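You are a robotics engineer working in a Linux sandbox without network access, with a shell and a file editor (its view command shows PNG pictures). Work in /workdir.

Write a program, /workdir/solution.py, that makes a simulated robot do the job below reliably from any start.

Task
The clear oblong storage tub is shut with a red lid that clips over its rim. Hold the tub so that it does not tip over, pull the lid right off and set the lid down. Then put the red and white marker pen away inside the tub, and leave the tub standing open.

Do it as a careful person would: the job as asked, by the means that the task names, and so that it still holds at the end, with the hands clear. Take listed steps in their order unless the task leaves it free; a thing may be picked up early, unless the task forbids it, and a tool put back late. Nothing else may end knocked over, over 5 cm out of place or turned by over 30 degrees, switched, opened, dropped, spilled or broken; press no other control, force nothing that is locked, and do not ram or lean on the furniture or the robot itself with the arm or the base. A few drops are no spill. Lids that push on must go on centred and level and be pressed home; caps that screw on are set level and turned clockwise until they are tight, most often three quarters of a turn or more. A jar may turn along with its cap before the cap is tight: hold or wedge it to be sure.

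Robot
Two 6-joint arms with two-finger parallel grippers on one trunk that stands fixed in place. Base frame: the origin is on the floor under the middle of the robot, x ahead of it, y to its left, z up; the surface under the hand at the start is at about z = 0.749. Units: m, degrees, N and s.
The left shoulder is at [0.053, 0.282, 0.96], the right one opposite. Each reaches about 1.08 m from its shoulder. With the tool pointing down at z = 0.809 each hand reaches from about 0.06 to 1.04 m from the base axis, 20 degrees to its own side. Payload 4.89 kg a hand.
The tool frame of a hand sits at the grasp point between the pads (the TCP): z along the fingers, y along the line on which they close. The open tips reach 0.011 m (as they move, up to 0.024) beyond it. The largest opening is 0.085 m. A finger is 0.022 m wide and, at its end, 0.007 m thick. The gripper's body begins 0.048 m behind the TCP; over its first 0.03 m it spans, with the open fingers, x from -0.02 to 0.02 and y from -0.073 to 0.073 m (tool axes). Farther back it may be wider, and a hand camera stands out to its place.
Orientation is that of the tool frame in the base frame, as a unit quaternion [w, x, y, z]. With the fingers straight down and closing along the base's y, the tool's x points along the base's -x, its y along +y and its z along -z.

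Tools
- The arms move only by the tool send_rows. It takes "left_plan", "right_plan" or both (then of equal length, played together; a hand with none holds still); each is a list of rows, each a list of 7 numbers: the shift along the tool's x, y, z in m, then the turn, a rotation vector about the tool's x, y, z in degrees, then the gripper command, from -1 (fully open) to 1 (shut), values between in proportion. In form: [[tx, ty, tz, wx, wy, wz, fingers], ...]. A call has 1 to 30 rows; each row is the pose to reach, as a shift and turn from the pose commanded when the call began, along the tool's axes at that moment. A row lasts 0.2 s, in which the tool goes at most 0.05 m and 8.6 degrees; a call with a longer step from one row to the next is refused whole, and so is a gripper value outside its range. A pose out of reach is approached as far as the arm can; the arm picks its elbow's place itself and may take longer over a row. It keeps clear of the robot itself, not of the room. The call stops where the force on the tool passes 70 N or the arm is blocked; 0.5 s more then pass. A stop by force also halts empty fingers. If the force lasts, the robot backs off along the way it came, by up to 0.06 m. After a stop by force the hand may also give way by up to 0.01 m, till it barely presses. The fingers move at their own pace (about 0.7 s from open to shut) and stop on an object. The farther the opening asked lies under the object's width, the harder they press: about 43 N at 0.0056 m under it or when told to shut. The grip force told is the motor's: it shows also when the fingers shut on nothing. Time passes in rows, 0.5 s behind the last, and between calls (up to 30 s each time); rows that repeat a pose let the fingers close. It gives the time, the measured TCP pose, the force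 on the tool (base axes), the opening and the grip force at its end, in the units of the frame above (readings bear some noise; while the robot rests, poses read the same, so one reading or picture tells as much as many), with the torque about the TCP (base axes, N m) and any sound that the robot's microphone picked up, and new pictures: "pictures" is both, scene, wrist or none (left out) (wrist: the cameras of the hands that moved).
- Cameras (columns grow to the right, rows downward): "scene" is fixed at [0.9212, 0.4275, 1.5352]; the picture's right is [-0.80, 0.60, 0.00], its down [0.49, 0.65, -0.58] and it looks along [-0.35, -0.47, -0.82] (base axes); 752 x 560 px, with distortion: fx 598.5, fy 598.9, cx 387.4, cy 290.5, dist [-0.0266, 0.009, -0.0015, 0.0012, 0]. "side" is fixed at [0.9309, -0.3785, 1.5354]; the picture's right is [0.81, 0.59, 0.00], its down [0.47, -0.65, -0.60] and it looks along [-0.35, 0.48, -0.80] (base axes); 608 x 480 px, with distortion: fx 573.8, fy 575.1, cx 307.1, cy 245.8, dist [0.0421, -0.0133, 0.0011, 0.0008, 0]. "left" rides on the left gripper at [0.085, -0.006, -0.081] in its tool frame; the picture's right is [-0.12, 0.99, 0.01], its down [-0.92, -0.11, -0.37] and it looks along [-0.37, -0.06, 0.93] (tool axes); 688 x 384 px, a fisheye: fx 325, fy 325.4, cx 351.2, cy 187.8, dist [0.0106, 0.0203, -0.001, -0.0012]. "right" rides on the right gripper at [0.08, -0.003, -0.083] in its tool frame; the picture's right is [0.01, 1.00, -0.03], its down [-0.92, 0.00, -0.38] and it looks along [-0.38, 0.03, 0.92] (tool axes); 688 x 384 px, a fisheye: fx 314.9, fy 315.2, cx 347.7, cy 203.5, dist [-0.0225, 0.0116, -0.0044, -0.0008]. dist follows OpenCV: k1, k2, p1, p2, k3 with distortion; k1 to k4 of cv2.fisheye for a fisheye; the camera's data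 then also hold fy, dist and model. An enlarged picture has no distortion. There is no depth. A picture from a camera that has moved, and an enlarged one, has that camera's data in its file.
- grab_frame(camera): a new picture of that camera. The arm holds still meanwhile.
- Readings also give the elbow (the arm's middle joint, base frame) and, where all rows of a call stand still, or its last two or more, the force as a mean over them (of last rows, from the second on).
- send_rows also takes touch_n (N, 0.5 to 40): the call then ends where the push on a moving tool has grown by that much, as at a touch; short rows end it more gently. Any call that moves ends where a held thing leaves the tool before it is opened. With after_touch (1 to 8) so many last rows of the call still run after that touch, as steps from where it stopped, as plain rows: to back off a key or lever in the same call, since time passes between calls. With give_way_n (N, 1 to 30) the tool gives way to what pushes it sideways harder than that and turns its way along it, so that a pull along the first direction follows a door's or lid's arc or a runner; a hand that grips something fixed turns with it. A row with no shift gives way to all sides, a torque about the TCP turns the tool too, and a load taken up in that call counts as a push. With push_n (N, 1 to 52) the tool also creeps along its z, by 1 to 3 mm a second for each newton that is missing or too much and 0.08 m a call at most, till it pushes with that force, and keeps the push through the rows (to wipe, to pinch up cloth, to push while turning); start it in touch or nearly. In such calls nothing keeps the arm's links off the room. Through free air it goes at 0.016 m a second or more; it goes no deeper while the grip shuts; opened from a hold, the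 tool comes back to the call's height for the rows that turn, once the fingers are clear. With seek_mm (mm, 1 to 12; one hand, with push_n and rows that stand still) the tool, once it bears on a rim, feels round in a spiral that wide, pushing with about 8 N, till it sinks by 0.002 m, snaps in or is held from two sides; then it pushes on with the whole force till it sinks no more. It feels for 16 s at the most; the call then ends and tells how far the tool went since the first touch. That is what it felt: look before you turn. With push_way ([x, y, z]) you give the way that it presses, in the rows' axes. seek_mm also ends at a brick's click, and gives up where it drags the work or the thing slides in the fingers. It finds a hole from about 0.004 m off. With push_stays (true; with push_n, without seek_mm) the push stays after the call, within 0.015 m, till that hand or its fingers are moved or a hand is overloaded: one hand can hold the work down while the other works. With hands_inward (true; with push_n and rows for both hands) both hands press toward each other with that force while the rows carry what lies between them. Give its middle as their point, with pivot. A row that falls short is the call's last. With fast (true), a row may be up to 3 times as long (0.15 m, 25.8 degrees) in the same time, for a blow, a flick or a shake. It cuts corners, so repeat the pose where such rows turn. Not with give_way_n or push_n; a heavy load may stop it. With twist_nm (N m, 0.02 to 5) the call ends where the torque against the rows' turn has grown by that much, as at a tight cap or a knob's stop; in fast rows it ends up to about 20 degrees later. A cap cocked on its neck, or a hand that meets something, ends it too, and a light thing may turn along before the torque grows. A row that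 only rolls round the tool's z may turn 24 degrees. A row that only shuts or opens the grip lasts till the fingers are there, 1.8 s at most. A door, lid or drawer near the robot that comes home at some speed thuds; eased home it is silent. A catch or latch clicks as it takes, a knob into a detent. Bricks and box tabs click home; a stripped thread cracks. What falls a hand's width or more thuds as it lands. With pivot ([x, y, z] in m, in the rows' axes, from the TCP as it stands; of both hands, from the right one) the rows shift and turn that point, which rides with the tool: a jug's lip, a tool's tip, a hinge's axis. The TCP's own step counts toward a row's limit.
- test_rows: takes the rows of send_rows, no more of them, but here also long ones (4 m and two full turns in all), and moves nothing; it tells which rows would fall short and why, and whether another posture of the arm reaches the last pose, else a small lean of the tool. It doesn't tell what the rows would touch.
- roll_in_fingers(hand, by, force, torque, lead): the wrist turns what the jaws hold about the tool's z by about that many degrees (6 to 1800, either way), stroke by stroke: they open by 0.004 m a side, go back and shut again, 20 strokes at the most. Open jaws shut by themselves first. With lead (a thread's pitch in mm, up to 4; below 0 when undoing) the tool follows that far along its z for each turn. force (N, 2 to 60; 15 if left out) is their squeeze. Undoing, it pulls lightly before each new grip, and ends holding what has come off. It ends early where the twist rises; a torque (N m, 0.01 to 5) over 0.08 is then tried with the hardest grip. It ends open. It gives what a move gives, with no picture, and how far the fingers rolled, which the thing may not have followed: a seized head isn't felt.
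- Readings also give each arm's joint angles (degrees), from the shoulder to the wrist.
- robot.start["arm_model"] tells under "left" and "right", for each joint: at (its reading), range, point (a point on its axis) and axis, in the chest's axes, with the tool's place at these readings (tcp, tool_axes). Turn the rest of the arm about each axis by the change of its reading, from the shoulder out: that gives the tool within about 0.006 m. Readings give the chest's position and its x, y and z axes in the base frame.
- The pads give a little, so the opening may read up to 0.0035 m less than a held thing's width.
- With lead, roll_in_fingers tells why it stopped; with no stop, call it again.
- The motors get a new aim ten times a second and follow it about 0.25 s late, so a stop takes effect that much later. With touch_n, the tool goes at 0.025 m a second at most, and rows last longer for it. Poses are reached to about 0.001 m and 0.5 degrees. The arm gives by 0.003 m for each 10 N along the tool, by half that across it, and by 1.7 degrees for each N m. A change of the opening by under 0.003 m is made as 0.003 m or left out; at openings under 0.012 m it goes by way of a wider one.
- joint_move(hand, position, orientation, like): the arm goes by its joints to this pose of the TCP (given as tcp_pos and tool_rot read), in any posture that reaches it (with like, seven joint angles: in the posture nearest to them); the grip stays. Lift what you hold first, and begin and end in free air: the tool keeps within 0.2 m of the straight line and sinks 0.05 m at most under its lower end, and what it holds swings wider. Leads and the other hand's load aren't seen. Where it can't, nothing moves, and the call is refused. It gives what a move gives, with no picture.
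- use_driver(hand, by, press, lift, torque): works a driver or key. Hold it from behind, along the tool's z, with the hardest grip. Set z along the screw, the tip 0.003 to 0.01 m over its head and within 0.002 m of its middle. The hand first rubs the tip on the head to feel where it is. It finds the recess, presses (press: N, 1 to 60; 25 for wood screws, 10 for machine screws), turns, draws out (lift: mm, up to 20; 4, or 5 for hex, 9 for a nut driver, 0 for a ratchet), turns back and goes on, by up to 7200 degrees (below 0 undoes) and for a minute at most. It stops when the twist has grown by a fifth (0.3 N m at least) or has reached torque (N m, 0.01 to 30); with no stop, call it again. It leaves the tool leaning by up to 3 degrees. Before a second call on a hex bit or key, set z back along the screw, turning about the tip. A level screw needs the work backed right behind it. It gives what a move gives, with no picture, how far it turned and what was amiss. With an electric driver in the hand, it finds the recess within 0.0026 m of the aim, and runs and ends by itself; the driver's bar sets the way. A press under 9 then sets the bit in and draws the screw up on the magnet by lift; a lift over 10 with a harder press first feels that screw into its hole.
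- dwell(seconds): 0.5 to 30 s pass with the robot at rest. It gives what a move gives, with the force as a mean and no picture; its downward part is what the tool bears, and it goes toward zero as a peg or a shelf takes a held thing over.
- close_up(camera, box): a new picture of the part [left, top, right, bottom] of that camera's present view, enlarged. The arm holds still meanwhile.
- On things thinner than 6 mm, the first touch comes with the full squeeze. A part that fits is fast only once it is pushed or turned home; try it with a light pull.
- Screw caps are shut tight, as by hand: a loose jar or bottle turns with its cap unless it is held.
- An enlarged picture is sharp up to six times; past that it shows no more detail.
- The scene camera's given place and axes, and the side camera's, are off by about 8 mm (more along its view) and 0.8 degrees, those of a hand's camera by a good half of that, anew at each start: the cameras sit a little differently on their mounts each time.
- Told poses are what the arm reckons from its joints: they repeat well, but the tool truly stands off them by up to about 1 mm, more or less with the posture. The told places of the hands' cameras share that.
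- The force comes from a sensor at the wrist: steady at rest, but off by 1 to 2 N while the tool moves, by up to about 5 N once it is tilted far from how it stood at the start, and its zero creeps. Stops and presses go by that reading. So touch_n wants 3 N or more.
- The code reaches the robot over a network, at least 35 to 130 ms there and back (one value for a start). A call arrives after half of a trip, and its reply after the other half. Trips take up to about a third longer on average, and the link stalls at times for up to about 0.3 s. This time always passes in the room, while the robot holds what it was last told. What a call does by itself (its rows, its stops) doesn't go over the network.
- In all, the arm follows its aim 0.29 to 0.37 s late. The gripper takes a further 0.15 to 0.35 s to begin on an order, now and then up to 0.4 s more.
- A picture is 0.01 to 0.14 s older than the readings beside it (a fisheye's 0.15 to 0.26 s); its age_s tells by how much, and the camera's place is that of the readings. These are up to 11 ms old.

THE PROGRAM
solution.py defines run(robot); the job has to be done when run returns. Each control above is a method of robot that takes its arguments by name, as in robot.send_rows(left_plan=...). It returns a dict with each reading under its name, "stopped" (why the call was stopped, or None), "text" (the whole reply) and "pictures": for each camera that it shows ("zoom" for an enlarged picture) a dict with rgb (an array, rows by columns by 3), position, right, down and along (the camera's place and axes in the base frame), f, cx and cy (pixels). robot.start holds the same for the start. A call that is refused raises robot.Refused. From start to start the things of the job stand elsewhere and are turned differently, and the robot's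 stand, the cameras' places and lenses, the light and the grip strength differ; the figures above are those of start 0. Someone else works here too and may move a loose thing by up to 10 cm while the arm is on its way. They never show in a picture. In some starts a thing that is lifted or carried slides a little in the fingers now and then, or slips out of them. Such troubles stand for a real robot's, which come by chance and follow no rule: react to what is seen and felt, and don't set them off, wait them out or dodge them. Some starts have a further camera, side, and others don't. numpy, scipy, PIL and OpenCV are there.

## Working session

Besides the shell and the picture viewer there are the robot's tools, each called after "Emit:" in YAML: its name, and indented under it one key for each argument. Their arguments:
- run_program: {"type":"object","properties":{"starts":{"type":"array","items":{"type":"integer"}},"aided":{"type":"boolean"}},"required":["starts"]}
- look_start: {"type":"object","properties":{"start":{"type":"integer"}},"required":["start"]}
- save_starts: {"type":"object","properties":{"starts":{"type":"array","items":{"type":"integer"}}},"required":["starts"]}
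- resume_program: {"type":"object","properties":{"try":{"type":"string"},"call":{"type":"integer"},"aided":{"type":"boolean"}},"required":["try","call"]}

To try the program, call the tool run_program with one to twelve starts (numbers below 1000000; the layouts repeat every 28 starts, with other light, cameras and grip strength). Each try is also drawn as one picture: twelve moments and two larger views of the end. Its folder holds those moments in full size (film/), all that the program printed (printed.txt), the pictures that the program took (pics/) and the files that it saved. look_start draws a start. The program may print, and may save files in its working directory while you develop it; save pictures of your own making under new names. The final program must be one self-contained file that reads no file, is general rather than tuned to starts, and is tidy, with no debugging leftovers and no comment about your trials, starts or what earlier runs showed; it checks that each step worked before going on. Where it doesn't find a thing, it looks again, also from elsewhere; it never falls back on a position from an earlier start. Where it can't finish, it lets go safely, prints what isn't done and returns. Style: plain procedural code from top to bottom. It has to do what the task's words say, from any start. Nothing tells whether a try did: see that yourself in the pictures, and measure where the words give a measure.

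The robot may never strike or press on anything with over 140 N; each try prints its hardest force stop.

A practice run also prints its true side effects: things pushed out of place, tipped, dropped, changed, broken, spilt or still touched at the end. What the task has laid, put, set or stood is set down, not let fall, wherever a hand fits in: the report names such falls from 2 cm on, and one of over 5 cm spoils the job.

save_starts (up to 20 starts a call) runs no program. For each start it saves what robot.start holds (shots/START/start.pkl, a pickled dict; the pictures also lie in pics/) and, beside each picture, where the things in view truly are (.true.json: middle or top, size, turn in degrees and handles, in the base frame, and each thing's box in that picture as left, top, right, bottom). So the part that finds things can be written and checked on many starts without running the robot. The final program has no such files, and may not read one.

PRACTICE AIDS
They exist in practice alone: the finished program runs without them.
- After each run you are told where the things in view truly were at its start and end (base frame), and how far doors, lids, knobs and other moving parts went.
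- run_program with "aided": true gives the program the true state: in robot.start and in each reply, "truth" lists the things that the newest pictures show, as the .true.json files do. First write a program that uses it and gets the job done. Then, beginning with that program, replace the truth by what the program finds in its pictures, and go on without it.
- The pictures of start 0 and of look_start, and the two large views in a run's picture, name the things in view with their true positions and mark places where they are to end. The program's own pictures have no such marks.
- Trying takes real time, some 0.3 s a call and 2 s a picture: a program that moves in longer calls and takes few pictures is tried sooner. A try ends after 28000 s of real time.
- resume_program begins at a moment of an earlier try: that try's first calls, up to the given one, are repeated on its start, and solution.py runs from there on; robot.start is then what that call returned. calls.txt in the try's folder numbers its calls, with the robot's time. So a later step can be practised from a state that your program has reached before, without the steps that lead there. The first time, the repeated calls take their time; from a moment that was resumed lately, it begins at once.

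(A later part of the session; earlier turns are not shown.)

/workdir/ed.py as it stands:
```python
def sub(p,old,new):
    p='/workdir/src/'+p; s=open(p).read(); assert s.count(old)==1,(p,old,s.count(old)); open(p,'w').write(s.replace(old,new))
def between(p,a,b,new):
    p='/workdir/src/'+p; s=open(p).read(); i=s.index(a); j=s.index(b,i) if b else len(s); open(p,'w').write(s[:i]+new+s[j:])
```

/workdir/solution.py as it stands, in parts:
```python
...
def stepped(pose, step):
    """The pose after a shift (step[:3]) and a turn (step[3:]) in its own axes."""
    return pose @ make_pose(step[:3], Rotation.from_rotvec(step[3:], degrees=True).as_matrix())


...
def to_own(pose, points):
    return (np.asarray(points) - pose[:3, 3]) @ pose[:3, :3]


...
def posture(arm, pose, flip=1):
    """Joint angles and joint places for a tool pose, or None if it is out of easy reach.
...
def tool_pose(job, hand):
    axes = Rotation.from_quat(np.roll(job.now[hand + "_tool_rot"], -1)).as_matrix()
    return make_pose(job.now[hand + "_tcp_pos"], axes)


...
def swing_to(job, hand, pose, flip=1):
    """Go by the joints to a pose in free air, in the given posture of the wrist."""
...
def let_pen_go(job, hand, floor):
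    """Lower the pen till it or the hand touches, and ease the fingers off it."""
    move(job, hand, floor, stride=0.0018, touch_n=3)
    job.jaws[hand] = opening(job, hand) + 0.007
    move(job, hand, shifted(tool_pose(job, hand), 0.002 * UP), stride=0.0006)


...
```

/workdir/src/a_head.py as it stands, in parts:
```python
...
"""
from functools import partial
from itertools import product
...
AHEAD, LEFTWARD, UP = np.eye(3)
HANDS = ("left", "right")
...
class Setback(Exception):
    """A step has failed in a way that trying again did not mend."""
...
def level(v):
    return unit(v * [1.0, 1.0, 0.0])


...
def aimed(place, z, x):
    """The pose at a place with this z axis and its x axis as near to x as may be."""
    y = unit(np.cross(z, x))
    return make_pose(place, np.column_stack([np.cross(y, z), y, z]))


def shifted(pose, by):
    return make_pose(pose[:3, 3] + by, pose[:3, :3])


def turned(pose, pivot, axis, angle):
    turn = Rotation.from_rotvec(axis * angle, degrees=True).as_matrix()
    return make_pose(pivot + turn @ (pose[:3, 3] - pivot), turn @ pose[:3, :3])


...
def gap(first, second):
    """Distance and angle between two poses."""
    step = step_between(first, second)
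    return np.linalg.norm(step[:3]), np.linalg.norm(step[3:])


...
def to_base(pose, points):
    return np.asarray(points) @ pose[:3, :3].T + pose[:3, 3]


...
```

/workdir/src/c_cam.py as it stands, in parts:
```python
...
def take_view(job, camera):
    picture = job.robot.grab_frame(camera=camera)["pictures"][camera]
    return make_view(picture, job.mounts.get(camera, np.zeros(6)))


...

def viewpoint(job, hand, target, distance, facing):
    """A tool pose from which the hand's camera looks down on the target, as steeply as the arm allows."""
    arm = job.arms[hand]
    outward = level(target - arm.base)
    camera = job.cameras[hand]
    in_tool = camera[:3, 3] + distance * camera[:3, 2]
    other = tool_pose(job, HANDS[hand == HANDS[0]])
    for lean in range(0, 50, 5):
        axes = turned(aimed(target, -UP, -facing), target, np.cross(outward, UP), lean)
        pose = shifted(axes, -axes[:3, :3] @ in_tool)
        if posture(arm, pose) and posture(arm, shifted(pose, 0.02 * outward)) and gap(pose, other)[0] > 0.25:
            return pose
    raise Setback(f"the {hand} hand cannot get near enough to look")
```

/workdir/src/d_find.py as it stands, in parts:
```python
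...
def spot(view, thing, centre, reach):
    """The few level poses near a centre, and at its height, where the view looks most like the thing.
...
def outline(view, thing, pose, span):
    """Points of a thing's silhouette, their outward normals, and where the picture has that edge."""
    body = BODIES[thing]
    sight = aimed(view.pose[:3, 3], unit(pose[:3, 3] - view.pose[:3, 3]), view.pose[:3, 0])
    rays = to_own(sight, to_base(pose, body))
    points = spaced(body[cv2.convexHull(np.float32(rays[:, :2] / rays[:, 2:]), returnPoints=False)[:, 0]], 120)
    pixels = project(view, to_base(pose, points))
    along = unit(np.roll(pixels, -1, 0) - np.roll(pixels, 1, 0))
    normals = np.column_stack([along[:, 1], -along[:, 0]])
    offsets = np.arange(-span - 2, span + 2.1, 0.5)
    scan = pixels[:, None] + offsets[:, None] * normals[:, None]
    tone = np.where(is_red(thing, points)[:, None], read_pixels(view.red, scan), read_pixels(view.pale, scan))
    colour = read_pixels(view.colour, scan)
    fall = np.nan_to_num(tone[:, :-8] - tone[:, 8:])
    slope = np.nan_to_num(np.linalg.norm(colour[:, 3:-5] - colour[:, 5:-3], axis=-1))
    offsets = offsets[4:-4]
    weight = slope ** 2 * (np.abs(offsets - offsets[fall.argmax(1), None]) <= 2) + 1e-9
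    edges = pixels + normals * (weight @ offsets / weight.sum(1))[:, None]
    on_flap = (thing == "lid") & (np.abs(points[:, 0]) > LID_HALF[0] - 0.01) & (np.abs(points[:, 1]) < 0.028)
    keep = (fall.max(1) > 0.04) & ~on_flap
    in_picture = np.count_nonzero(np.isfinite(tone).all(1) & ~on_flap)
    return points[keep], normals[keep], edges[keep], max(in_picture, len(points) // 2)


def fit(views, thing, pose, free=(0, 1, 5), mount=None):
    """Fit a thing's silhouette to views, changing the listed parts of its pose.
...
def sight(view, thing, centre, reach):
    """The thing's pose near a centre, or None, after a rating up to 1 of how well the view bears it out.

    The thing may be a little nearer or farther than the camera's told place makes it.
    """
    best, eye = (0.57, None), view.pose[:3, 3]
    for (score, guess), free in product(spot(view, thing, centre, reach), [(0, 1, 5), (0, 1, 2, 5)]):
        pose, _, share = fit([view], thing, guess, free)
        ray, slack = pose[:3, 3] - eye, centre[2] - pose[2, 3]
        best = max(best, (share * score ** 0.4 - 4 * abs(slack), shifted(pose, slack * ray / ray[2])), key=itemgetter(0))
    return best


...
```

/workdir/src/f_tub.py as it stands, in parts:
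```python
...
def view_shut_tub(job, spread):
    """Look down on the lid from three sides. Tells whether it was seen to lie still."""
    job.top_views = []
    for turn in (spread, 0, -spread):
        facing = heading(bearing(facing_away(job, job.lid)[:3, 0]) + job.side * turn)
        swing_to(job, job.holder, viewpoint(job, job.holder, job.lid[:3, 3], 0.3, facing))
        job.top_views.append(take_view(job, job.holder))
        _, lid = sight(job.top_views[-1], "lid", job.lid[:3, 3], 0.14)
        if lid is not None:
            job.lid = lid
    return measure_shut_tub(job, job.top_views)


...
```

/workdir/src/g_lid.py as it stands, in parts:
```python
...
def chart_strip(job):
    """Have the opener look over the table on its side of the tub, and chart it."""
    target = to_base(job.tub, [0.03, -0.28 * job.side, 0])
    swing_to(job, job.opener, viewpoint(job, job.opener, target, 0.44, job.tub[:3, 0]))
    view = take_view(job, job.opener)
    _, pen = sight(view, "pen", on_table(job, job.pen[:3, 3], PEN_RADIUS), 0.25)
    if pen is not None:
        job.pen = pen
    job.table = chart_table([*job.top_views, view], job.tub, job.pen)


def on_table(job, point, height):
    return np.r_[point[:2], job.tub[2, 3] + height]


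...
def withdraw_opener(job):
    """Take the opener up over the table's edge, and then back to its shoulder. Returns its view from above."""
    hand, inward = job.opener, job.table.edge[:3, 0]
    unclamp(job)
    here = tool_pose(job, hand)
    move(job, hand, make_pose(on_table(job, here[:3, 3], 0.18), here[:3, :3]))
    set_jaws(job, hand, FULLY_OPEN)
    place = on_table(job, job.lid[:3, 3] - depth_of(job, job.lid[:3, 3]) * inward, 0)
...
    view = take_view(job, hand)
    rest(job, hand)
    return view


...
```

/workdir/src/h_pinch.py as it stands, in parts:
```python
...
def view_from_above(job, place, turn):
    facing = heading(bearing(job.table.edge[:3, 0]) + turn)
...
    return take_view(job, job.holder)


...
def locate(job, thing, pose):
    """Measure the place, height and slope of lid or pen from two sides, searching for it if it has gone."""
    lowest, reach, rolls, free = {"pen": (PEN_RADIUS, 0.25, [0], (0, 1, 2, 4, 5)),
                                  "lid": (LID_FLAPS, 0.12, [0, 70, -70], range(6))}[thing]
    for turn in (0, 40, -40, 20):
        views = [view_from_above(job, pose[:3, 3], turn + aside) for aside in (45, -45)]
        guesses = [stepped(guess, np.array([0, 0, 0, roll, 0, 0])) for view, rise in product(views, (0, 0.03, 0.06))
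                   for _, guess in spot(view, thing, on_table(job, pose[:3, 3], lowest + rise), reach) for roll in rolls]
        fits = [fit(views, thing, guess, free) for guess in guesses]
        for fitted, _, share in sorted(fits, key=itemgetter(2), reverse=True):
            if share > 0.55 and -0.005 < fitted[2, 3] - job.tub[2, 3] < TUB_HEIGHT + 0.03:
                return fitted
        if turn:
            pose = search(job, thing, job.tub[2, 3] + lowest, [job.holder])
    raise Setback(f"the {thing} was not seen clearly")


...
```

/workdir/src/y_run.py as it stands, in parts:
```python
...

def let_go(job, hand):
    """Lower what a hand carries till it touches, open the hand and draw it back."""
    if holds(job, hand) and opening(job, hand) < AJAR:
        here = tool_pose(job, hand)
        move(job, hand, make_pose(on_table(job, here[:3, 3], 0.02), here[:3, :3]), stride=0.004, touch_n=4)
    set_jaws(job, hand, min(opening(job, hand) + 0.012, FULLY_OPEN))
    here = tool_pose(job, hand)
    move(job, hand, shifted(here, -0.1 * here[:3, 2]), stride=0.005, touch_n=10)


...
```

View /workdir/runs/026_start65/film.png

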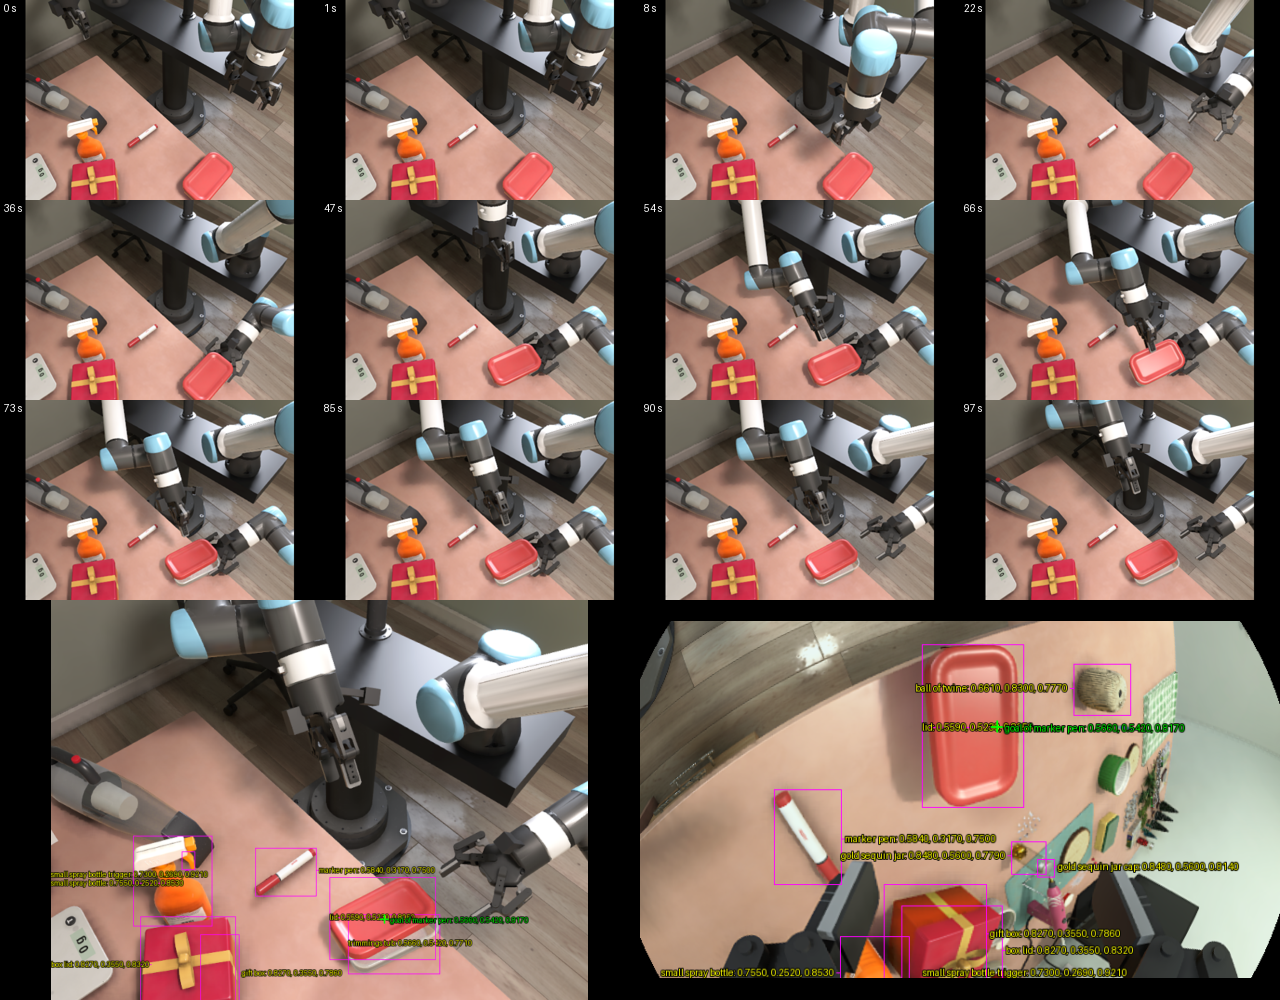

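```bash
cd /workdir; python3 - <<'E'
from ed import *
between('c_cam.py','def viewpoint',None,'''def look_down(job, hand, target, distance, facing):
    """A view of the target from a hand's camera, from as steeply above as the arm can get."""
    arm = job.arms[hand]
    outward = level(target - arm.base)
    in_tool = to_base(job.cameras[hand], [0, 0, distance])
    other = tool_pose(job, HANDS[hand == HANDS[0]])
    for lean in range(0, 50, 5):
        axes = turned(aimed(target, -UP, -facing), target, np.cross(outward, UP), lean)
        pose = shifted(axes, -axes[:3, :3] @ in_tool)
        if posture(arm, pose) and posture(arm, shifted(pose, 0.02 * outward)) and gap(pose, other)[0] > 0.25:
            with suppress(job.robot.Refused):
                swing_to(job, hand, pose)
                return take_view(job, hand)
    raise Setback(f"the {hand} hand cannot get near enough to look")


''')
sub('a_head.py','from functools','from contextlib import suppress\nfrom functools')
sub('f_tub.py','''        swing_to(job, job.holder, viewpoint(job, job.holder, job.lid[:3, 3], 0.3, facing))
        job.top_views.append(take_view(job, job.holder))
''','''        job.top_views.append(look_down(job, job.holder, job.lid[:3, 3], 0.3, facing))
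''')
sub('g_lid.py','''    swing_to(job, job.opener, viewpoint(job, job.opener, target, 0.44, job.tub[:3, 0]))
    view = take_view(job, job.opener)
''','''    view = look_down(job, job.opener, target, 0.44, job.tub[:3, 0])
''')
sub('g_lid.py','''    swing_to(job, hand, viewpoint(job, hand, place, 0.42, level(job.lid[:3, 3] - job.arms[hand].base) + inward))
    view = take_view(job, hand)
''','''    view = look_down(job, hand, place, 0.42, level(place - job.arms[hand].base) + inward)
''')
sub('h_pinch.py','''    swing_to(job, job.holder, viewpoint(job, job.holder, on_table(job, place, 0), 0.42, facing))
    return take_view(job, job.holder)
''','''    return look_down(job, job.holder, on_table(job, place, 0), 0.42, facing)
''')
E
cat src/*.py > solution.py; python3 -c "import dev"; grep -n viewpoint src/*; cat > ev.sh <<'E'
r=$1; shift
for n in "$@"; do echo == $n; grep "DEV DROP\|left the tool\|LOCATED\|move_lid/set_jaws\|push_tub/move\|pinch_pen/set_jaws\|let_pen_go.*STOP\|CHOICE set\|CHOICE fetch" runs/${r}_start$n/trace.txt | sed 's/stow_pen\///; s/advance_pen\///; s/set_lid_down\///; s/ F \[[^]]*\]//; s/ t [0-9.]* / /; s/STOP stopped in row \([0-9]*\) ([a-z]* hand): the force on the tool changed.*/TOUCH \1/; s/LOCATED \(...\) .*| true/\1/' | cut -c1-115 | head -30; done
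E
sh ev.sh 026 62 68; grep "LOCATED lid" runs/026_start62/trace.txt
```

```text
== 62
     CHOICE set the lid down [0.48, 0.13, -75.0] room 0.023 1.0s
34 lay_lid/move r [0.6615, 0.0419, 0.8842] w 0.0 STOP DEV DROP 
     lid [0.747, 0.073, 0.786] -54.0 tilt 41 z [0.748, 0.824]
58 settle_lid/move_lid/set_jaws l [0.7706, 0.0896, 0.8372] w 0.0156  
     CHOICE set the lid down [0.54, 0.12, 30.0] room 0.021 0.6s
62 settle_lid/move_lid/set_jaws l [0.4703, -0.2458, 0.7976] w 0.0361  
     lid [0.461, -0.285, 0.761] -15.0 tilt 3 z [0.748, 0.775]
     pen [0.545, -0.082, 0.757] -164.0 tilt 0 z [0.748, 0.766]
86 pinch_pen/set_jaws l [0.5447, -0.0826, 0.772] w 0.0163  
87 put_pen_in/move l [0.5893, -0.1272, 0.8074] w 0.0 STOP stopped in row 11 (left hand): the held thing left the to
     pen [0.599, -0.155, 0.757] -165.0 tilt 144 z [0.743, 0.771]
105 pinch_pen/set_jaws l [0.5985, -0.1525, 0.7722] w 0.0163  
106 put_pen_in/move l [0.5815, -0.1365, 0.8089] w 0.0 STOP stopped in row 9 (left hand): the held thing left the to
     pen [0.582, -0.137, 0.757] -171.0 tilt 144 z [0.743, 0.771]
124 pinch_pen/set_jaws l [0.5823, -0.1366, 0.7722] w 0.0163  
125 put_pen_in/move l [0.64, -0.0686, 0.8085] w 0.0 STOP stopped in row 21 (left hand): the held thing left the too
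     pen [0.636, -0.085, 0.758] 121.0 tilt 54 z [0.744, 0.771]
143 pinch_pen/set_jaws l [0.6353, -0.0848, 0.772] w 0.0163  
145 put_pen_in/move l [0.8073, 0.1236, 0.8561] w 0.0 STOP DEV DROP 
     pen [0.805, 0.119, 0.762] 119.0 tilt 108 z [0.749, 0.775]
== 68
     CHOICE set the lid down [0.2, 0.12, -45.0] room 0.027 1.9s
38 lay_lid/move r [0.7464, 0.1066, 0.8989] w 0.0 STOP DEV DROP 
     lid [0.817, 0.148, 0.798] -36.0 tilt 40 z [0.76, 0.836]
62 settle_lid/move_lid/set_jaws l [0.834, 0.1721, 0.8485] w 0.0164  
     CHOICE set the lid down [0.58, 0.12, 0.0] room 0.024 0.1s
66 settle_lid/move_lid/set_jaws l [0.525, -0.2082, 0.8174] w 0.0364  
     lid [0.502, -0.235, 0.773] -42.0 tilt 3 z [0.76, 0.787]
     pen [0.597, -0.089, 0.769] -130.0 tilt 0 z [0.76, 0.778]
90 pinch_pen/set_jaws l [0.5976, -0.0903, 0.784] w 0.0164  
92 put_pen_in/move l [0.8229, 0.1756, 0.8679] w 0.0 STOP DEV DROP 
     pen [0.82, 0.157, 0.769] 137.0 tilt 0 z [0.76, 0.778]
108 push_tub/move l [0.9194, 0.2868, 0.8079] w 0.0552  
109 push_tub/move l [0.9043, 0.2693, 0.8072] w 0.0552  
     pen [0.82, 0.157, 0.769] 137.0 tilt 0 z [0.76, 0.778]
127 pinch_pen/set_jaws l [0.8197, 0.1564, 0.7841] w 0.0164  
131 put_pen_in/let_pen_go/move l [0.9061, 0.2664, 0.798] w 0.0164 TOUCH 19
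     pen [0.907, 0.268, 0.773] 138.0 tilt 0 z [0.764, 0.782]
148 push_tub/move l [0.8419, 0.1991, 0.8072] w 0.0552  
149 push_tub/move l [0.8579, 0.2161, 0.8074] w 0.0552  
     pen [0.863, 0.219, 0.773] 140.0 tilt 0 z [0.764, 0.782]
     LOCATED lid [0.7514 0.0759 0.7795] yaw 126.3 pitch -0.3 tilt 40 | true [0.747, 0.073, 0.786] -54.0 tilt 41 z [0.748, 0.824]
     LOCATED lid [ 0.4611 -0.2854  0.7528] yaw 165.1 pitch -3.9 tilt 4 | true [0.461, -0.285, 0.761] -15.0 tilt 3 z [0.748, 0.775]
```

```bash
cd /workdir; cat src/[a-y]_*.py > solution.py; wc solution.py; awk 'length>120{print FILENAME": "FNR": "length}' src/[a-y]_*.py; python3 - <<'E'
import ast,re
s=open('/workdir/solution.py').read(); t=ast.parse(s); names=[]
for n in t.body:
    if isinstance(n,(ast.FunctionDef,ast.ClassDef)): names.append(n.name)
    elif isinstance(n,ast.Assign): names+=[x.id for tg in n.targets for x in ast.walk(tg) if isinstance(x,ast.Name)]
    elif isinstance(n,(ast.Import,ast.ImportFrom)): names+=[a.asname or a.name for a in n.names]
print('unused',[n for n in names if len(re.findall(r'\b'+n+r'\b',s))<2])
for f in ast.walk(t):
    if isinstance(f,ast.FunctionDef):
        st={x.id for x in ast.walk(f) if isinstance(x,ast.Name) and isinstance(x.ctx,ast.Store)}|{a.arg for a in f.args.args}; ld={x.id for x in ast.walk(f) if isinstance(x,ast.Name) and isinstance(x.ctx,ast.Load)}
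        if st-ld-{'_'}: print(f.name,'unused',st-ld-{'_'})
        if st&set(names): print(f.name,'shadows',st&set(names))
E
python3 -m pycodestyle --max-line-length=120 solution.py 2>&1 | head
```

```text
 1212  6952 54912 solution.py
src/d_find.py: 128: 121
src/h_pinch.py: 25: 121
unused ['run']
outline shadows {'sight'}
python3.13: No module named pycodestyle
```

```bash
cd /workdir; python3 - <<'E'
from ed import *
sub('d_find.py','''        best = max(best, (share * score ** 0.4 - 4 * abs(slack), shifted(pose, slack * ray / ray[2])), key=itemgetter(0))
''','''        rating = share * score ** 0.4 - 4 * abs(slack)
        best = max(best, (rating, shifted(pose, slack * ray / ray[2])), key=itemgetter(0))
''')
sub('d_find.py','''    sight = aimed(view.pose''','''    gaze = aimed(view.pose''')
sub('d_find.py','to_own(sight, ','to_own(gaze, ')
between('h_pinch.py','        guesses = [stepped','        for fitted, _, share','''        guesses = [guess for view, rise in product(views, (0, 0.03, 0.06))
                   for _, guess in spot(view, thing, on_table(job, pose[:3, 3], lowest + rise), reach)]
        fits = [fit(views, thing, stepped(guess, np.array([0, 0, 0, roll, 0, 0])), free)
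                for guess, roll in product(guesses, rolls)]
''')
sub('y_run.py','''                let_go(job, hand)
''','''                with suppress(robot.Refused):
                    let_go(job, hand)
''')
E
cat src/[a-y]_*.py > solution.py; python3 -c "import solution"; cp solution.py v1.py; rm -rf src_bak1; cp -r src src_v1
```

```text
(no output)
```

Emit:
run_program:
  starts: [14,15,16,17]

```text
start 14: the program ran to its end; ended at 172 s after 86 calls; force stops 0; side effects: none; picture: runs/027_start14/film.png
truly, at the start (base frame, m): trimmings tub middle [0.899, 0.099, 0.779], turned -38.0 degrees; marker pen middle [0.606, -0.271, 0.758], turned -173.0 degrees; small spray bottle trigger middle [0.838, -0.262, 0.929], turned to -0.0 degrees (shut 0.0, open 20.0); hand vacuum power button middle [0.56, -0.518, 0.901], slid to -0.0 (shut 0.0, open 0.002); small spray bottle middle [0.844, -0.291, 0.861], turned -77.0 degrees; hand vacuum middle [0.631, -0.48, 0.825], turned -152.0 degrees; box lid middle [0.927, -0.178, 0.843], turned -114.0 degrees; lid middle [0.899, 0.099, 0.808], turned -38.0 degrees; gift box middle [0.927, -0.178, 0.796], turned -114.0 degrees; kitchen scale tare button middle [0.834, -0.48, 0.768], slid to -0.0 (shut 0.0, open 0.002)
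truly, at the end (base frame, m): trimmings tub middle [0.898, 0.099, 0.779], turned -38.0 degrees; marker pen middle [0.901, 0.099, 0.762], turned 142.0 degrees; hand vacuum power button middle [0.56, -0.518, 0.901], slid to -0.0 (shut 0.0, open 0.002); hand vacuum middle [0.631, -0.48, 0.825], turned -152.0 degrees
truly, parts that move: small spray bottle trigger turns from 0 (shut) to 20 (open) degrees: -0 at the start, -0 to -0 on the way, -0 at the end; hand vacuum power button slides from 0 (shut) to 2 (open) mm: -0 at the start, -0 to -0 on the way, -0 at the end; kitchen scale tare button slides from 0 (shut) to 2 (open) mm: -0 at the start, -0 to -0 on the way, -0 at the end; ink pad lid turns from 0 (shut) to 178 (open) degrees: -0 at the start, -0 to -0 on the way, -0 at the end; top pedestal drawer slides from 0 (shut) to 455 (open) mm: 0 at the start, 0 to 0 on the way, 0 at the end
The lid lies on the table, and the pen is inside the open tub.

start 15: the program ran to its end; ended at 170 s after 83 calls; force stops 0; side effects: none; picture: runs/027_start15/film.png
truly, at the start (base frame, m): trimmings tub middle [0.853, 0.128, 0.786], turned -32.0 degrees; marker pen middle [0.75, 0.029, 0.765], turned 21.0 degrees; small spray bottle trigger middle [0.786, -0.25, 0.936], turned to -0.0 degrees (shut 0.0, open 20.0); hand vacuum power button middle [0.511, -0.497, 0.908], slid to -0.0 (shut 0.0, open 0.002); small spray bottle middle [0.802, -0.277, 0.868], turned -60.0 degrees; hand vacuum middle [0.578, -0.453, 0.832], turned -147.0 degrees; box lid middle [0.887, -0.166, 0.852], turned -112.0 degrees; kitchen scale tare button middle [0.762, -0.447, 0.775], slid to -0.0 (shut 0.0, open 0.002); gift box middle [0.887, -0.166,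 0.804], turned -112.0 degrees; lid middle [0.853, 0.128, 0.815], turned -32.0 degrees
truly, at the end (base frame, m): trimmings tub middle [0.854, 0.128, 0.786], turned -32.0 degrees; marker pen middle [0.856, 0.129, 0.769], turned 148.0 degrees; hand vacuum power button middle [0.511, -0.497, 0.908], slid to -0.0 (shut 0.0, open 0.002); hand vacuum middle [0.578, -0.453, 0.832], turned -147.0 degrees
truly, parts that move: small spray bottle trigger turns from 0 (shut) to 20 (open) degrees: -0 at the start, -0 to -0 on the way, -0 at the end; hand vacuum power button slides from 0 (shut) to 2 (open) mm: -0 at the start, -0 to -0 on the way, -0 at the end; kitchen scale tare button slides from 0 (shut) to 2 (open) mm: -0 at the start, -0 to -0 on the way, -0 at the end; top pedestal drawer slides from 0 (shut) to 455 (open) mm: 0 at the start, 0 to 0 on the way, 0 at the end
The lid lies on the table, and the pen is inside the open tub.

start 16: the program ran to its end; ended at 171 s after 83 calls; force stops 0; side effects: none; picture: runs/027_start16/film.png
truly, at the start (base frame, m): trimmings tub middle [0.874, 0.176, 0.784], turned -32.0 degrees; marker pen middle [0.794, 0.018, 0.762], turned 65.0 degrees; small spray bottle trigger middle [0.761, -0.182, 0.934], turned to -0.0 degrees (shut 0.0, open 20.0); small spray bottle middle [0.79, -0.191, 0.866], turned -18.0 degrees; hand vacuum power button middle [0.575, -0.433, 0.905], slid to -0.0 (shut 0.0, open 0.002); box lid middle [0.913, -0.092, 0.843], turned -169.0 degrees; hand vacuum middle [0.645, -0.393, 0.829], turned -151.0 degrees; gift box middle [0.913, -0.092, 0.798], turned -169.0 degrees; kitchen scale tare button middle [0.839, -0.423, 0.772], slid to -0.0 (shut 0.0,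 open 0.002)
truly, at the end (base frame, m): trimmings tub middle [0.874, 0.177, 0.784], turned -32.0 degrees; marker pen middle [0.877, 0.177, 0.766], turned 148.0 degrees; hand vacuum power button middle [0.575, -0.433, 0.905], slid to -0.0 (shut 0.0, open 0.002); hand vacuum middle [0.645, -0.393, 0.829], turned -151.0 degrees
truly, parts that move: small spray bottle trigger turns from 0 (shut) to 20 (open) degrees: -0 at the start, -0 to -0 on the way, -0 at the end; hand vacuum power button slides from 0 (shut) to 2 (open) mm: -0 at the start, -0 to -0 on the way, -0 at the end; kitchen scale tare button slides from 0 (shut) to 2 (open) mm: -0 at the start, -0 to -0 on the way, -0 at the end; ink pad lid turns from 0 (shut) to 178 (open) degrees: -0 at the start, -0 to -0 on the way, -0 at the end; glue gun power key slides from 0 (shut) to 2 (open) mm: -0 at the start, -0 to -0 on the way, -0 at the end
The lid lies on the table, and the pen is inside the open tub.

start 17: the program ran to its end; ended at 518 s after 275 calls; force stops 0; side effects: none; picture: runs/027_start17/film.png
truly, at the start (base frame, m): trimmings tub middle [0.856, 0.075, 0.771], turned -53.0 degrees; marker pen middle [0.851, -0.132, 0.75], turned 20.0 degrees; small spray bottle trigger middle [0.777, -0.295, 0.921], turned to -0.0 degrees (shut 0.0, open 20.0); small spray bottle middle [0.797, -0.319, 0.853], turned -49.0 degrees; hand vacuum power button middle [0.487, -0.531, 0.893], slid to -0.0 (shut 0.0, open 0.002); box lid middle [0.891, -0.244, 0.833], turned -138.0 degrees; hand vacuum middle [0.559, -0.496, 0.817], turned -154.0 degrees
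truly, at the end (base frame, m): trimmings tub middle [0.857, 0.075, 0.771], turned -53.0 degrees; marker pen middle [0.86, 0.076, 0.753], turned 129.0 degrees; hand vacuum power button middle [0.487, -0.531, 0.893], slid to -0.0 (shut 0.0, open 0.002); hand vacuum middle [0.559, -0.496, 0.817], turned -154.0 degrees; small spray bottle trigger middle [0.777, -0.295, 0.921], turned to -0.0 degrees (shut 0.0, open 20.0)
truly, parts that move: small spray bottle trigger turns from 0 (shut) to 20 (open) degrees: -0 at the start, -0 to -0 on the way, -0 at the end; hand vacuum power button slides from 0 (shut) to 2 (open) mm: -0 at the start, -0 to -0 on the way, -0 at the end; kitchen scale tare button slides from 0 (shut) to 2 (open) mm: -0 at the start, -0 to -0 on the way, -0 at the end; top pedestal drawer slides from 0 (shut) to 455 (open) mm: 0 at the start, 0 to 0 on the way, 0 at the end; ink pad lid turns from 0 (shut) to 178 (open) degrees: -0 at the start, -0 to -0 on the way, -0 at the end
The lid lies on the table, and the pen is inside the open tub.
```

```bash
cd /workdir && ls && ls runs | tail -20 && wc -l solution.py src/*.py && ls runs/027_start17 && cat runs/027_start17/printed.txt | head -50
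```

```text
arm.py
cam.py
dev.py
ed.py
ev.sh
files.txt
hook_drop.py
hook_pinch.py
hook_tub.py
kin.py
lib0.py
m0.png
m1.png
mont.py
pen.sh
pics
res3.pkl
res4.pkl
runs
sh.sh
shots
solution.py
src
src_v1
start0
t.py
t2.py
t3.py
t4.py
t5.py
tr.py
v1.py
024_start56
024_start69
024_start86
024_start88
025_start62
025_start63
025_start64
025_start65
025_start67
025_start68
026_start62
026_start65
026_start68
026_start85
026_start87
026_start89
027_start14
027_start15
027_start16
027_start17
  1215 solution.py
   160 src/a_head.py
   112 src/b_arm.py
    62 src/c_cam.py
   159 src/d_find.py
   109 src/e_map.py
    93 src/f_tub.py
   161 src/g_lid.py
   142 src/h_pinch.py
   177 src/i_pen.py
    40 src/y_run.py
    67 src/z_dev.py
     1 src/zz_plan.py
  2498 total
calls.txt
film
film.png
pics
printed.txt
solution.py
The lid lies on the table, and the pen is inside the open tub.
```

```bash
cd /workdir && cat src/i_pen.py src/y_run.py
```

```text
# ---------------------------------------------------------------- the pen

def lined_up(view, pen):
    """The pen's pose, slid lengthwise to where the view shows its red and white parts."""
    ridge = np.outer(np.linspace(-0.12, 0.12, 241), AHEAD) + PEN_RADIUS * UP
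    red = np.nan_to_num(np.sign(read_pixels(view.red, project(view, to_base(pen, ridge))) - 0.08))
    pattern = is_red("pen", ridge) & (np.abs(ridge[:, 0]) < PEN_HALF[0])
    match = np.correlate(red, pattern, "same") - 100 * np.abs(ridge[:, 0])
    return shifted(pen, ridge[match.argmax(), 0] * pen[:3, 0])


def pen_lies_still(job, hand):
    """Measure the pen from close by. Tells whether it is where it was."""
    view = take_view(job, hand)
    pen, _, share = fit([view], "pen", lined_up(view, job.pen), (0, 1, 5) if hand == job.holder else (0, 1, 2, 5))
    pen[2, 3] = job.pen[2, 3]
    if share < 0.45 or gap(pen, job.pen)[0] > (0.008 if hand == job.holder else 0.02):
        return False
    job.pen = pen
    return True


def push_tub(job, aside):
    """Push the open tub sideways by this much, with both fingers against the inside of its wall."""
    bar = job.tub @ aimed(0.033 * UP, UP, LEFTWARD)
    hand, *pinch = plan_pinch(job, bar)
    way = pinch_way(job, bar, *pinch)
    swing_to(job, hand, way[0])
    job.jaws[hand] = 0.055
    if reach_down(job, hand, way):
        across = np.sign(aside) * job.tub[:3, 1]
        move(job, hand, shifted(way[-1], (abs(aside) + TUB_PLAY) * across), stride=0.004, touch_n=6)
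        pushed = max((tool_pose(job, hand)[:3, 3] - way[-1][:3, 3]) @ across - TUB_PLAY, 0)
        move(job, hand, shifted(way[-1], pushed * across), stride=0.008)
        job.tub = shifted(job.tub, pushed * across)
        job.aside += np.sign(aside) * pushed
    rise_open(job, hand)


def pinch_pen(job, hand, *pinch):
    """Tells whether the pen is in the fingers."""
    hover_over(job, hand, pinch_way(job, job.pen, *pinch))
    if (pen_lies_still(job, hand) and reach_down(job, hand, pinch_way(job, job.pen, *pinch))
            and pen_lies_still(job, hand)):
        set_jaws(job, hand, 0)
        job.in_hand = np.linalg.inv(tool_pose(job, hand)) @ job.pen
    return holds(job, hand)


def carry_way(job, hand, goal):
    """The pen's way to over a goal. It is turned early, to lie like the tub, so that it cannot roll off the table."""
    here = tool_pose(job, hand)
    out = over_open_table(job, here)
    return skimming(job, [here, out, make_pose(out[:3, 3], goal[:3, :3]), goal], job.in_hand, PEN_HALF)


def let_pen_go(job, hand, floor):
    """Lower the pen till it or the hand touches, and ease the fingers off it."""
    move(job, hand, floor, stride=0.0018, touch_n=3)
    job.jaws[hand] = opening(job, hand) + 0.007
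    move(job, hand, shifted(tool_pose(job, hand), 0.002 * UP), stride=0.0006)


def bring_pen_nearer(job, hand, *obstacles):
    """Lay the pinched pen on open table near the tub, where the holder can take it by its middle."""
    edge, grip = job.table.edge, tool_pose(job, hand)

    def laying(aside, turn):
        place = to_base(edge, [OPEN_DEPTH, to_own(edge, job.tub[:3, 3])[1] - job.side * aside, PEN_RADIUS])
        return turned(shifted(grip, place - job.pen[:3, 3]), place, UP, turn)

    def cost(aside, turn):
        along_edge = abs(heading(bearing(job.pen[:3, 0]) + turn) @ edge[:3, 1])
        return 0.05 * aside + 0.00003 * abs(turn) + 0.006 * along_edge

    def room(*choice):
        down = laying(*choice)
        rim = footprint(down @ job.in_hand, PEN_HALF)
        least = min(charted(job, job.table.from_any, rim).min(), *(obstacle(rim).min() for obstacle in obstacles))
        way = [*carry_way(job, hand, down), down]
        return min(least - 0.04, clearance(job, hand, way) + lacking, clearance(job, hand, way[-2:], *obstacles))

    lacking = max(AMPLE_ROOM - clearance(job, hand, [grip]), 0)
    down = laying(*best_choice(product(np.arange(0.12, 0.45, 0.03), range(-90, 91, 30)), cost, room, "fetch the pen"))
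    if move(job, hand, *carry_way(job, hand, down), stride=0.016):
        let_pen_go(job, hand, down)


def tub_way(job, end, lean):
    """The poses that hold the pen along the tub: over its middle, inside its rim and on its floor."""
    along = job.in_hand[:3, 0] * np.sign(job.in_hand[0, 0])
    in_tool = aimed(job.in_hand[:3, 3], unit(np.cross(along, LEFTWARD)), along)
    floor = job.tub @ aimed((TUB_FLOOR + PEN_RADIUS) * UP, dipped(AHEAD, 90 - lean), end * AHEAD)
    return [shifted(floor @ np.linalg.inv(in_tool), height * UP) for height in (0.08, 0.04, 0)]


def take_aim(job):
    """Measure the pen in the fingers, and the tub below it."""
    view, tool = take_view(job, job.holder), tool_pose(job, job.holder)
    job.in_hand = np.linalg.inv(tool) @ lined_up(view, tool @ job.in_hand)
    tub, _, share = fit([view], "tub", job.tub)
    if share > 0.4:
        job.tub = tub
    return share > 0.4


def put_pen_in(job):
    """Carry the pen to the tub and lay it inside. If that will not do, it goes back on the table."""
    hand, taken_from = job.holder, tool_pose(job, job.holder)

    def room(*choice):
        above, _, floor = tub_way(job, *choice)
        return clearance(job, hand, [*carry_way(job, hand, above), floor])

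    choice = best_choice(product((1, -1), range(0, 21, 4)),
                         lambda end, lean: 0.00005 * gap(taken_from, tub_way(job, end, lean)[0])[1] + 0.001 * lean,
                         room, "bring the pen to the tub")
    way = carry_way(job, hand, tub_way(job, *choice)[0])
    if move(job, hand, *way, stride=0.016) and holds(job, hand) and take_aim(job):
        above, inside, floor = tub_way(job, *choice)
        if move(job, hand, above, inside, stride=0.003, touch_n=3):
            let_pen_go(job, hand, floor)
    if holds(job, hand) and move(job, hand, *way[::-1], stride=0.016):
        let_pen_go(job, hand, taken_from)


def advance_pen(job):
    """Do the next thing that the pen needs: clear away what crowds it, fetch it, or put it into the tub."""
    on_bare_table = job.pen[2, 3] - job.tub[2, 3] < PEN_RADIUS + 0.006
    awkward = []
    if on_bare_table:
        job.pen = aimed(on_table(job, job.pen[:3, 3], PEN_RADIUS), UP, job.pen[:3, 0])
        awkward = product(HANDS, (1, -1), range(-50, 21, 10), (0, -8, 8, -15, 15), (0, -0.025, 0.025, -0.05, 0.05))
    tub, lid = partial(from_block, job.tub, TUB_HALF, TUB_HEIGHT), partial(from_block, job.lid, LID_HALF, LID_HEIGHT)
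    hand, *pinch = choice = plan_pinch(job, job.pen, awkward, (tub, lid))
    way = pinch_way(job, job.pen, *pinch)
    tight = min(clearance(job, hand, way), 0.002) if on_bare_table else -np.inf
    if clearance(job, hand, way, tub) < tight:
        push_tub(job, -0.07 * np.sign(to_own(job.tub, job.pen[:3, 3])[1]))
        return
    if clearance(job, hand, way, lid) < tight:
        move_lid(job)
        settle_lid(job)
        return
    if hand != job.holder:
        rest(job, job.holder)
    if pinch_pen(job, *choice):
        if choice in plain_pinches(job):
            put_pen_in(job)
        else:
            bring_pen_nearer(job, hand, tub, lid)
        job.pen = tool_pose(job, hand) @ job.in_hand
    rise_open(job, hand)
    if hand != job.holder:
        rest(job, hand)


def pen_is_inside(job):
    ends = to_own(job.tub, to_base(job.pen, np.outer([1, -1], PEN_HALF[0] * AHEAD)))
    return (np.abs(ends) < [*TUB_HALF, TUB_HEIGHT - 2 * PEN_RADIUS]).all()


def stow_pen(job):
    job.aside = 0.0
    for _ in range(3 * TRIES):
        locate_tub(job)
        job.pen = locate(job, "pen", job.pen)
        if not pen_is_inside(job):
            advance_pen(job)
        elif abs(job.aside) > 0.02:
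            push_tub(job, -job.aside)
        else:
            rest(job, job.holder)
            return
    raise Setback("the pen did not get into the tub")


# ---------------------------------------------------------------- the job

def begin(robot):
    """The record of what is known about robot and things."""
    start = robot.start
    job = SimpleNamespace(robot=robot, now=start, popped=False, jaws=dict.fromkeys(HANDS, FULLY_OPEN),
                          arms={hand: read_arm(start, hand) for hand in HANDS},
                          mounts={camera: np.zeros(6) for camera in start["pictures"]},
                          all_cameras=sorted(start["pictures"], key=lambda camera: camera in HANDS))
    job.cameras = {hand: np.linalg.inv(tool_pose(job, hand)) @ make_view(start["pictures"][hand]).told
                   for hand in HANDS}
    return job


def let_go(job, hand):
    """Lower what a hand carries till it touches, open the hand and draw it back."""
    if holds(job, hand) and opening(job, hand) < AJAR:
        here = tool_pose(job, hand)
        move(job, hand, make_pose(on_table(job, here[:3, 3], 0.02), here[:3, :3]), stride=0.004, touch_n=4)
    set_jaws(job, hand, min(opening(job, hand) + 0.012, FULLY_OPEN))
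    here = tool_pose(job, hand)
    move(job, hand, shifted(here, -0.1 * here[:3, 2]), stride=0.005, touch_n=10)


def run(robot):
    job = begin(robot)
    steps = [(survey, "finding tub and pen"), (hold_tub, "holding the tub"), (pull_lid_off, "pulling the lid off"),
             (set_lid_down, "setting the lid down"), (stow_pen, "putting the pen into the tub")]
    for done, (step, _) in enumerate(steps):
        try:
            step(job)
        except (Setback, robot.Refused) as trouble:
            print(f"Stopped, because {trouble}. Not done: {', '.join(name for _, name in steps[done:])}.")
            for hand in sorted(HANDS, key=lambda hand: opening(job, hand)):
                with suppress(robot.Refused):
                    let_go(job, hand)
            return
    print("The lid lies on the table, and the pen is inside the open tub.")
```

```bash
cd /workdir && cut -c1-110 runs/027_start17/calls.txt | sed -n 55,150p
```

```text
55 107.3 s dwell
56 107.4 s grab_frame
57 111.9 s joint_move
58 113.0 s dwell
59 115.9 s send_rows
60 116.0 s grab_frame
61 120.2 s send_rows
62 120.2 s grab_frame
63 122.2 s send_rows
64 129.7 s send_rows
65 132.7 s send_rows
66 137.4 s send_rows
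67 139.4 s send_rows
68 142.4 s send_rows
69 144.4 s send_rows
70 147.4 s joint_move
71 148.5 s dwell
72 148.6 s grab_frame
73 151.3 s joint_move
74 152.4 s dwell
75 152.5 s grab_frame
76 155.3 s joint_move
77 156.4 s dwell
78 156.6 s grab_frame
79 161.4 s joint_move
80 162.5 s dwell
81 165.0 s send_rows
82 165.1 s grab_frame
83 168.7 s send_rows
84 168.8 s grab_frame
85 171.9 s send_rows
86 174.1 s send_rows
87 177.2 s joint_move
88 178.3 s dwell
89 178.4 s grab_frame
90 181.2 s joint_move
91 182.3 s dwell
92 182.4 s grab_frame
93 185.2 s joint_move
94 186.3 s dwell
95 186.4 s grab_frame
96 191.3 s joint_move
97 192.6 s dwell
98 195.1 s send_rows
99 195.2 s grab_frame
100 198.7 s send_rows
101 198.8 s grab_frame
102 202.0 s send_rows
103 204.1 s send_rows
104 207.2 s joint_move
105 208.3 s dwell
106 208.4 s grab_frame
107 211.2 s joint_move
108 212.3 s dwell
109 212.4 s grab_frame
110 215.2 s joint_move
111 216.3 s dwell
112 216.4 s grab_frame
113 221.3 s joint_move
114 222.4 s dwell
115 224.9 s send_rows
116 225.0 s grab_frame
117 228.5 s send_rows
118 228.6 s grab_frame
119 231.7 s send_rows
120 233.6 s send_rows
121 236.8 s joint_move
122 237.9 s dwell
123 238.0 s grab_frame
124 240.8 s joint_move
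125 241.9 s dwell
126 242.0 s grab_frame
127 244.8 s joint_move
128 245.9 s dwell
129 246.0 s grab_frame
130 251.0 s joint_move
131 252.1 s dwell
132 254.5 s send_rows
133 254.7 s grab_frame
134 258.2 s send_rows
135 258.3 s grab_frame
136 261.5 s send_rows
137 263.8 s send_rows
138 267.0 s joint_move
139 268.1 s dwell
140 268.1 s grab_frame
141 270.9 s joint_move
142 272.0 s dwell
143 272.1 s grab_frame
144 274.9 s joint_move
145 276.0 s dwell
146 276.1 s grab_frame
147 281.0 s joint_move
148 282.1 s dwell
149 284.4 s send_rows
150 284.5 s grab_frame
```

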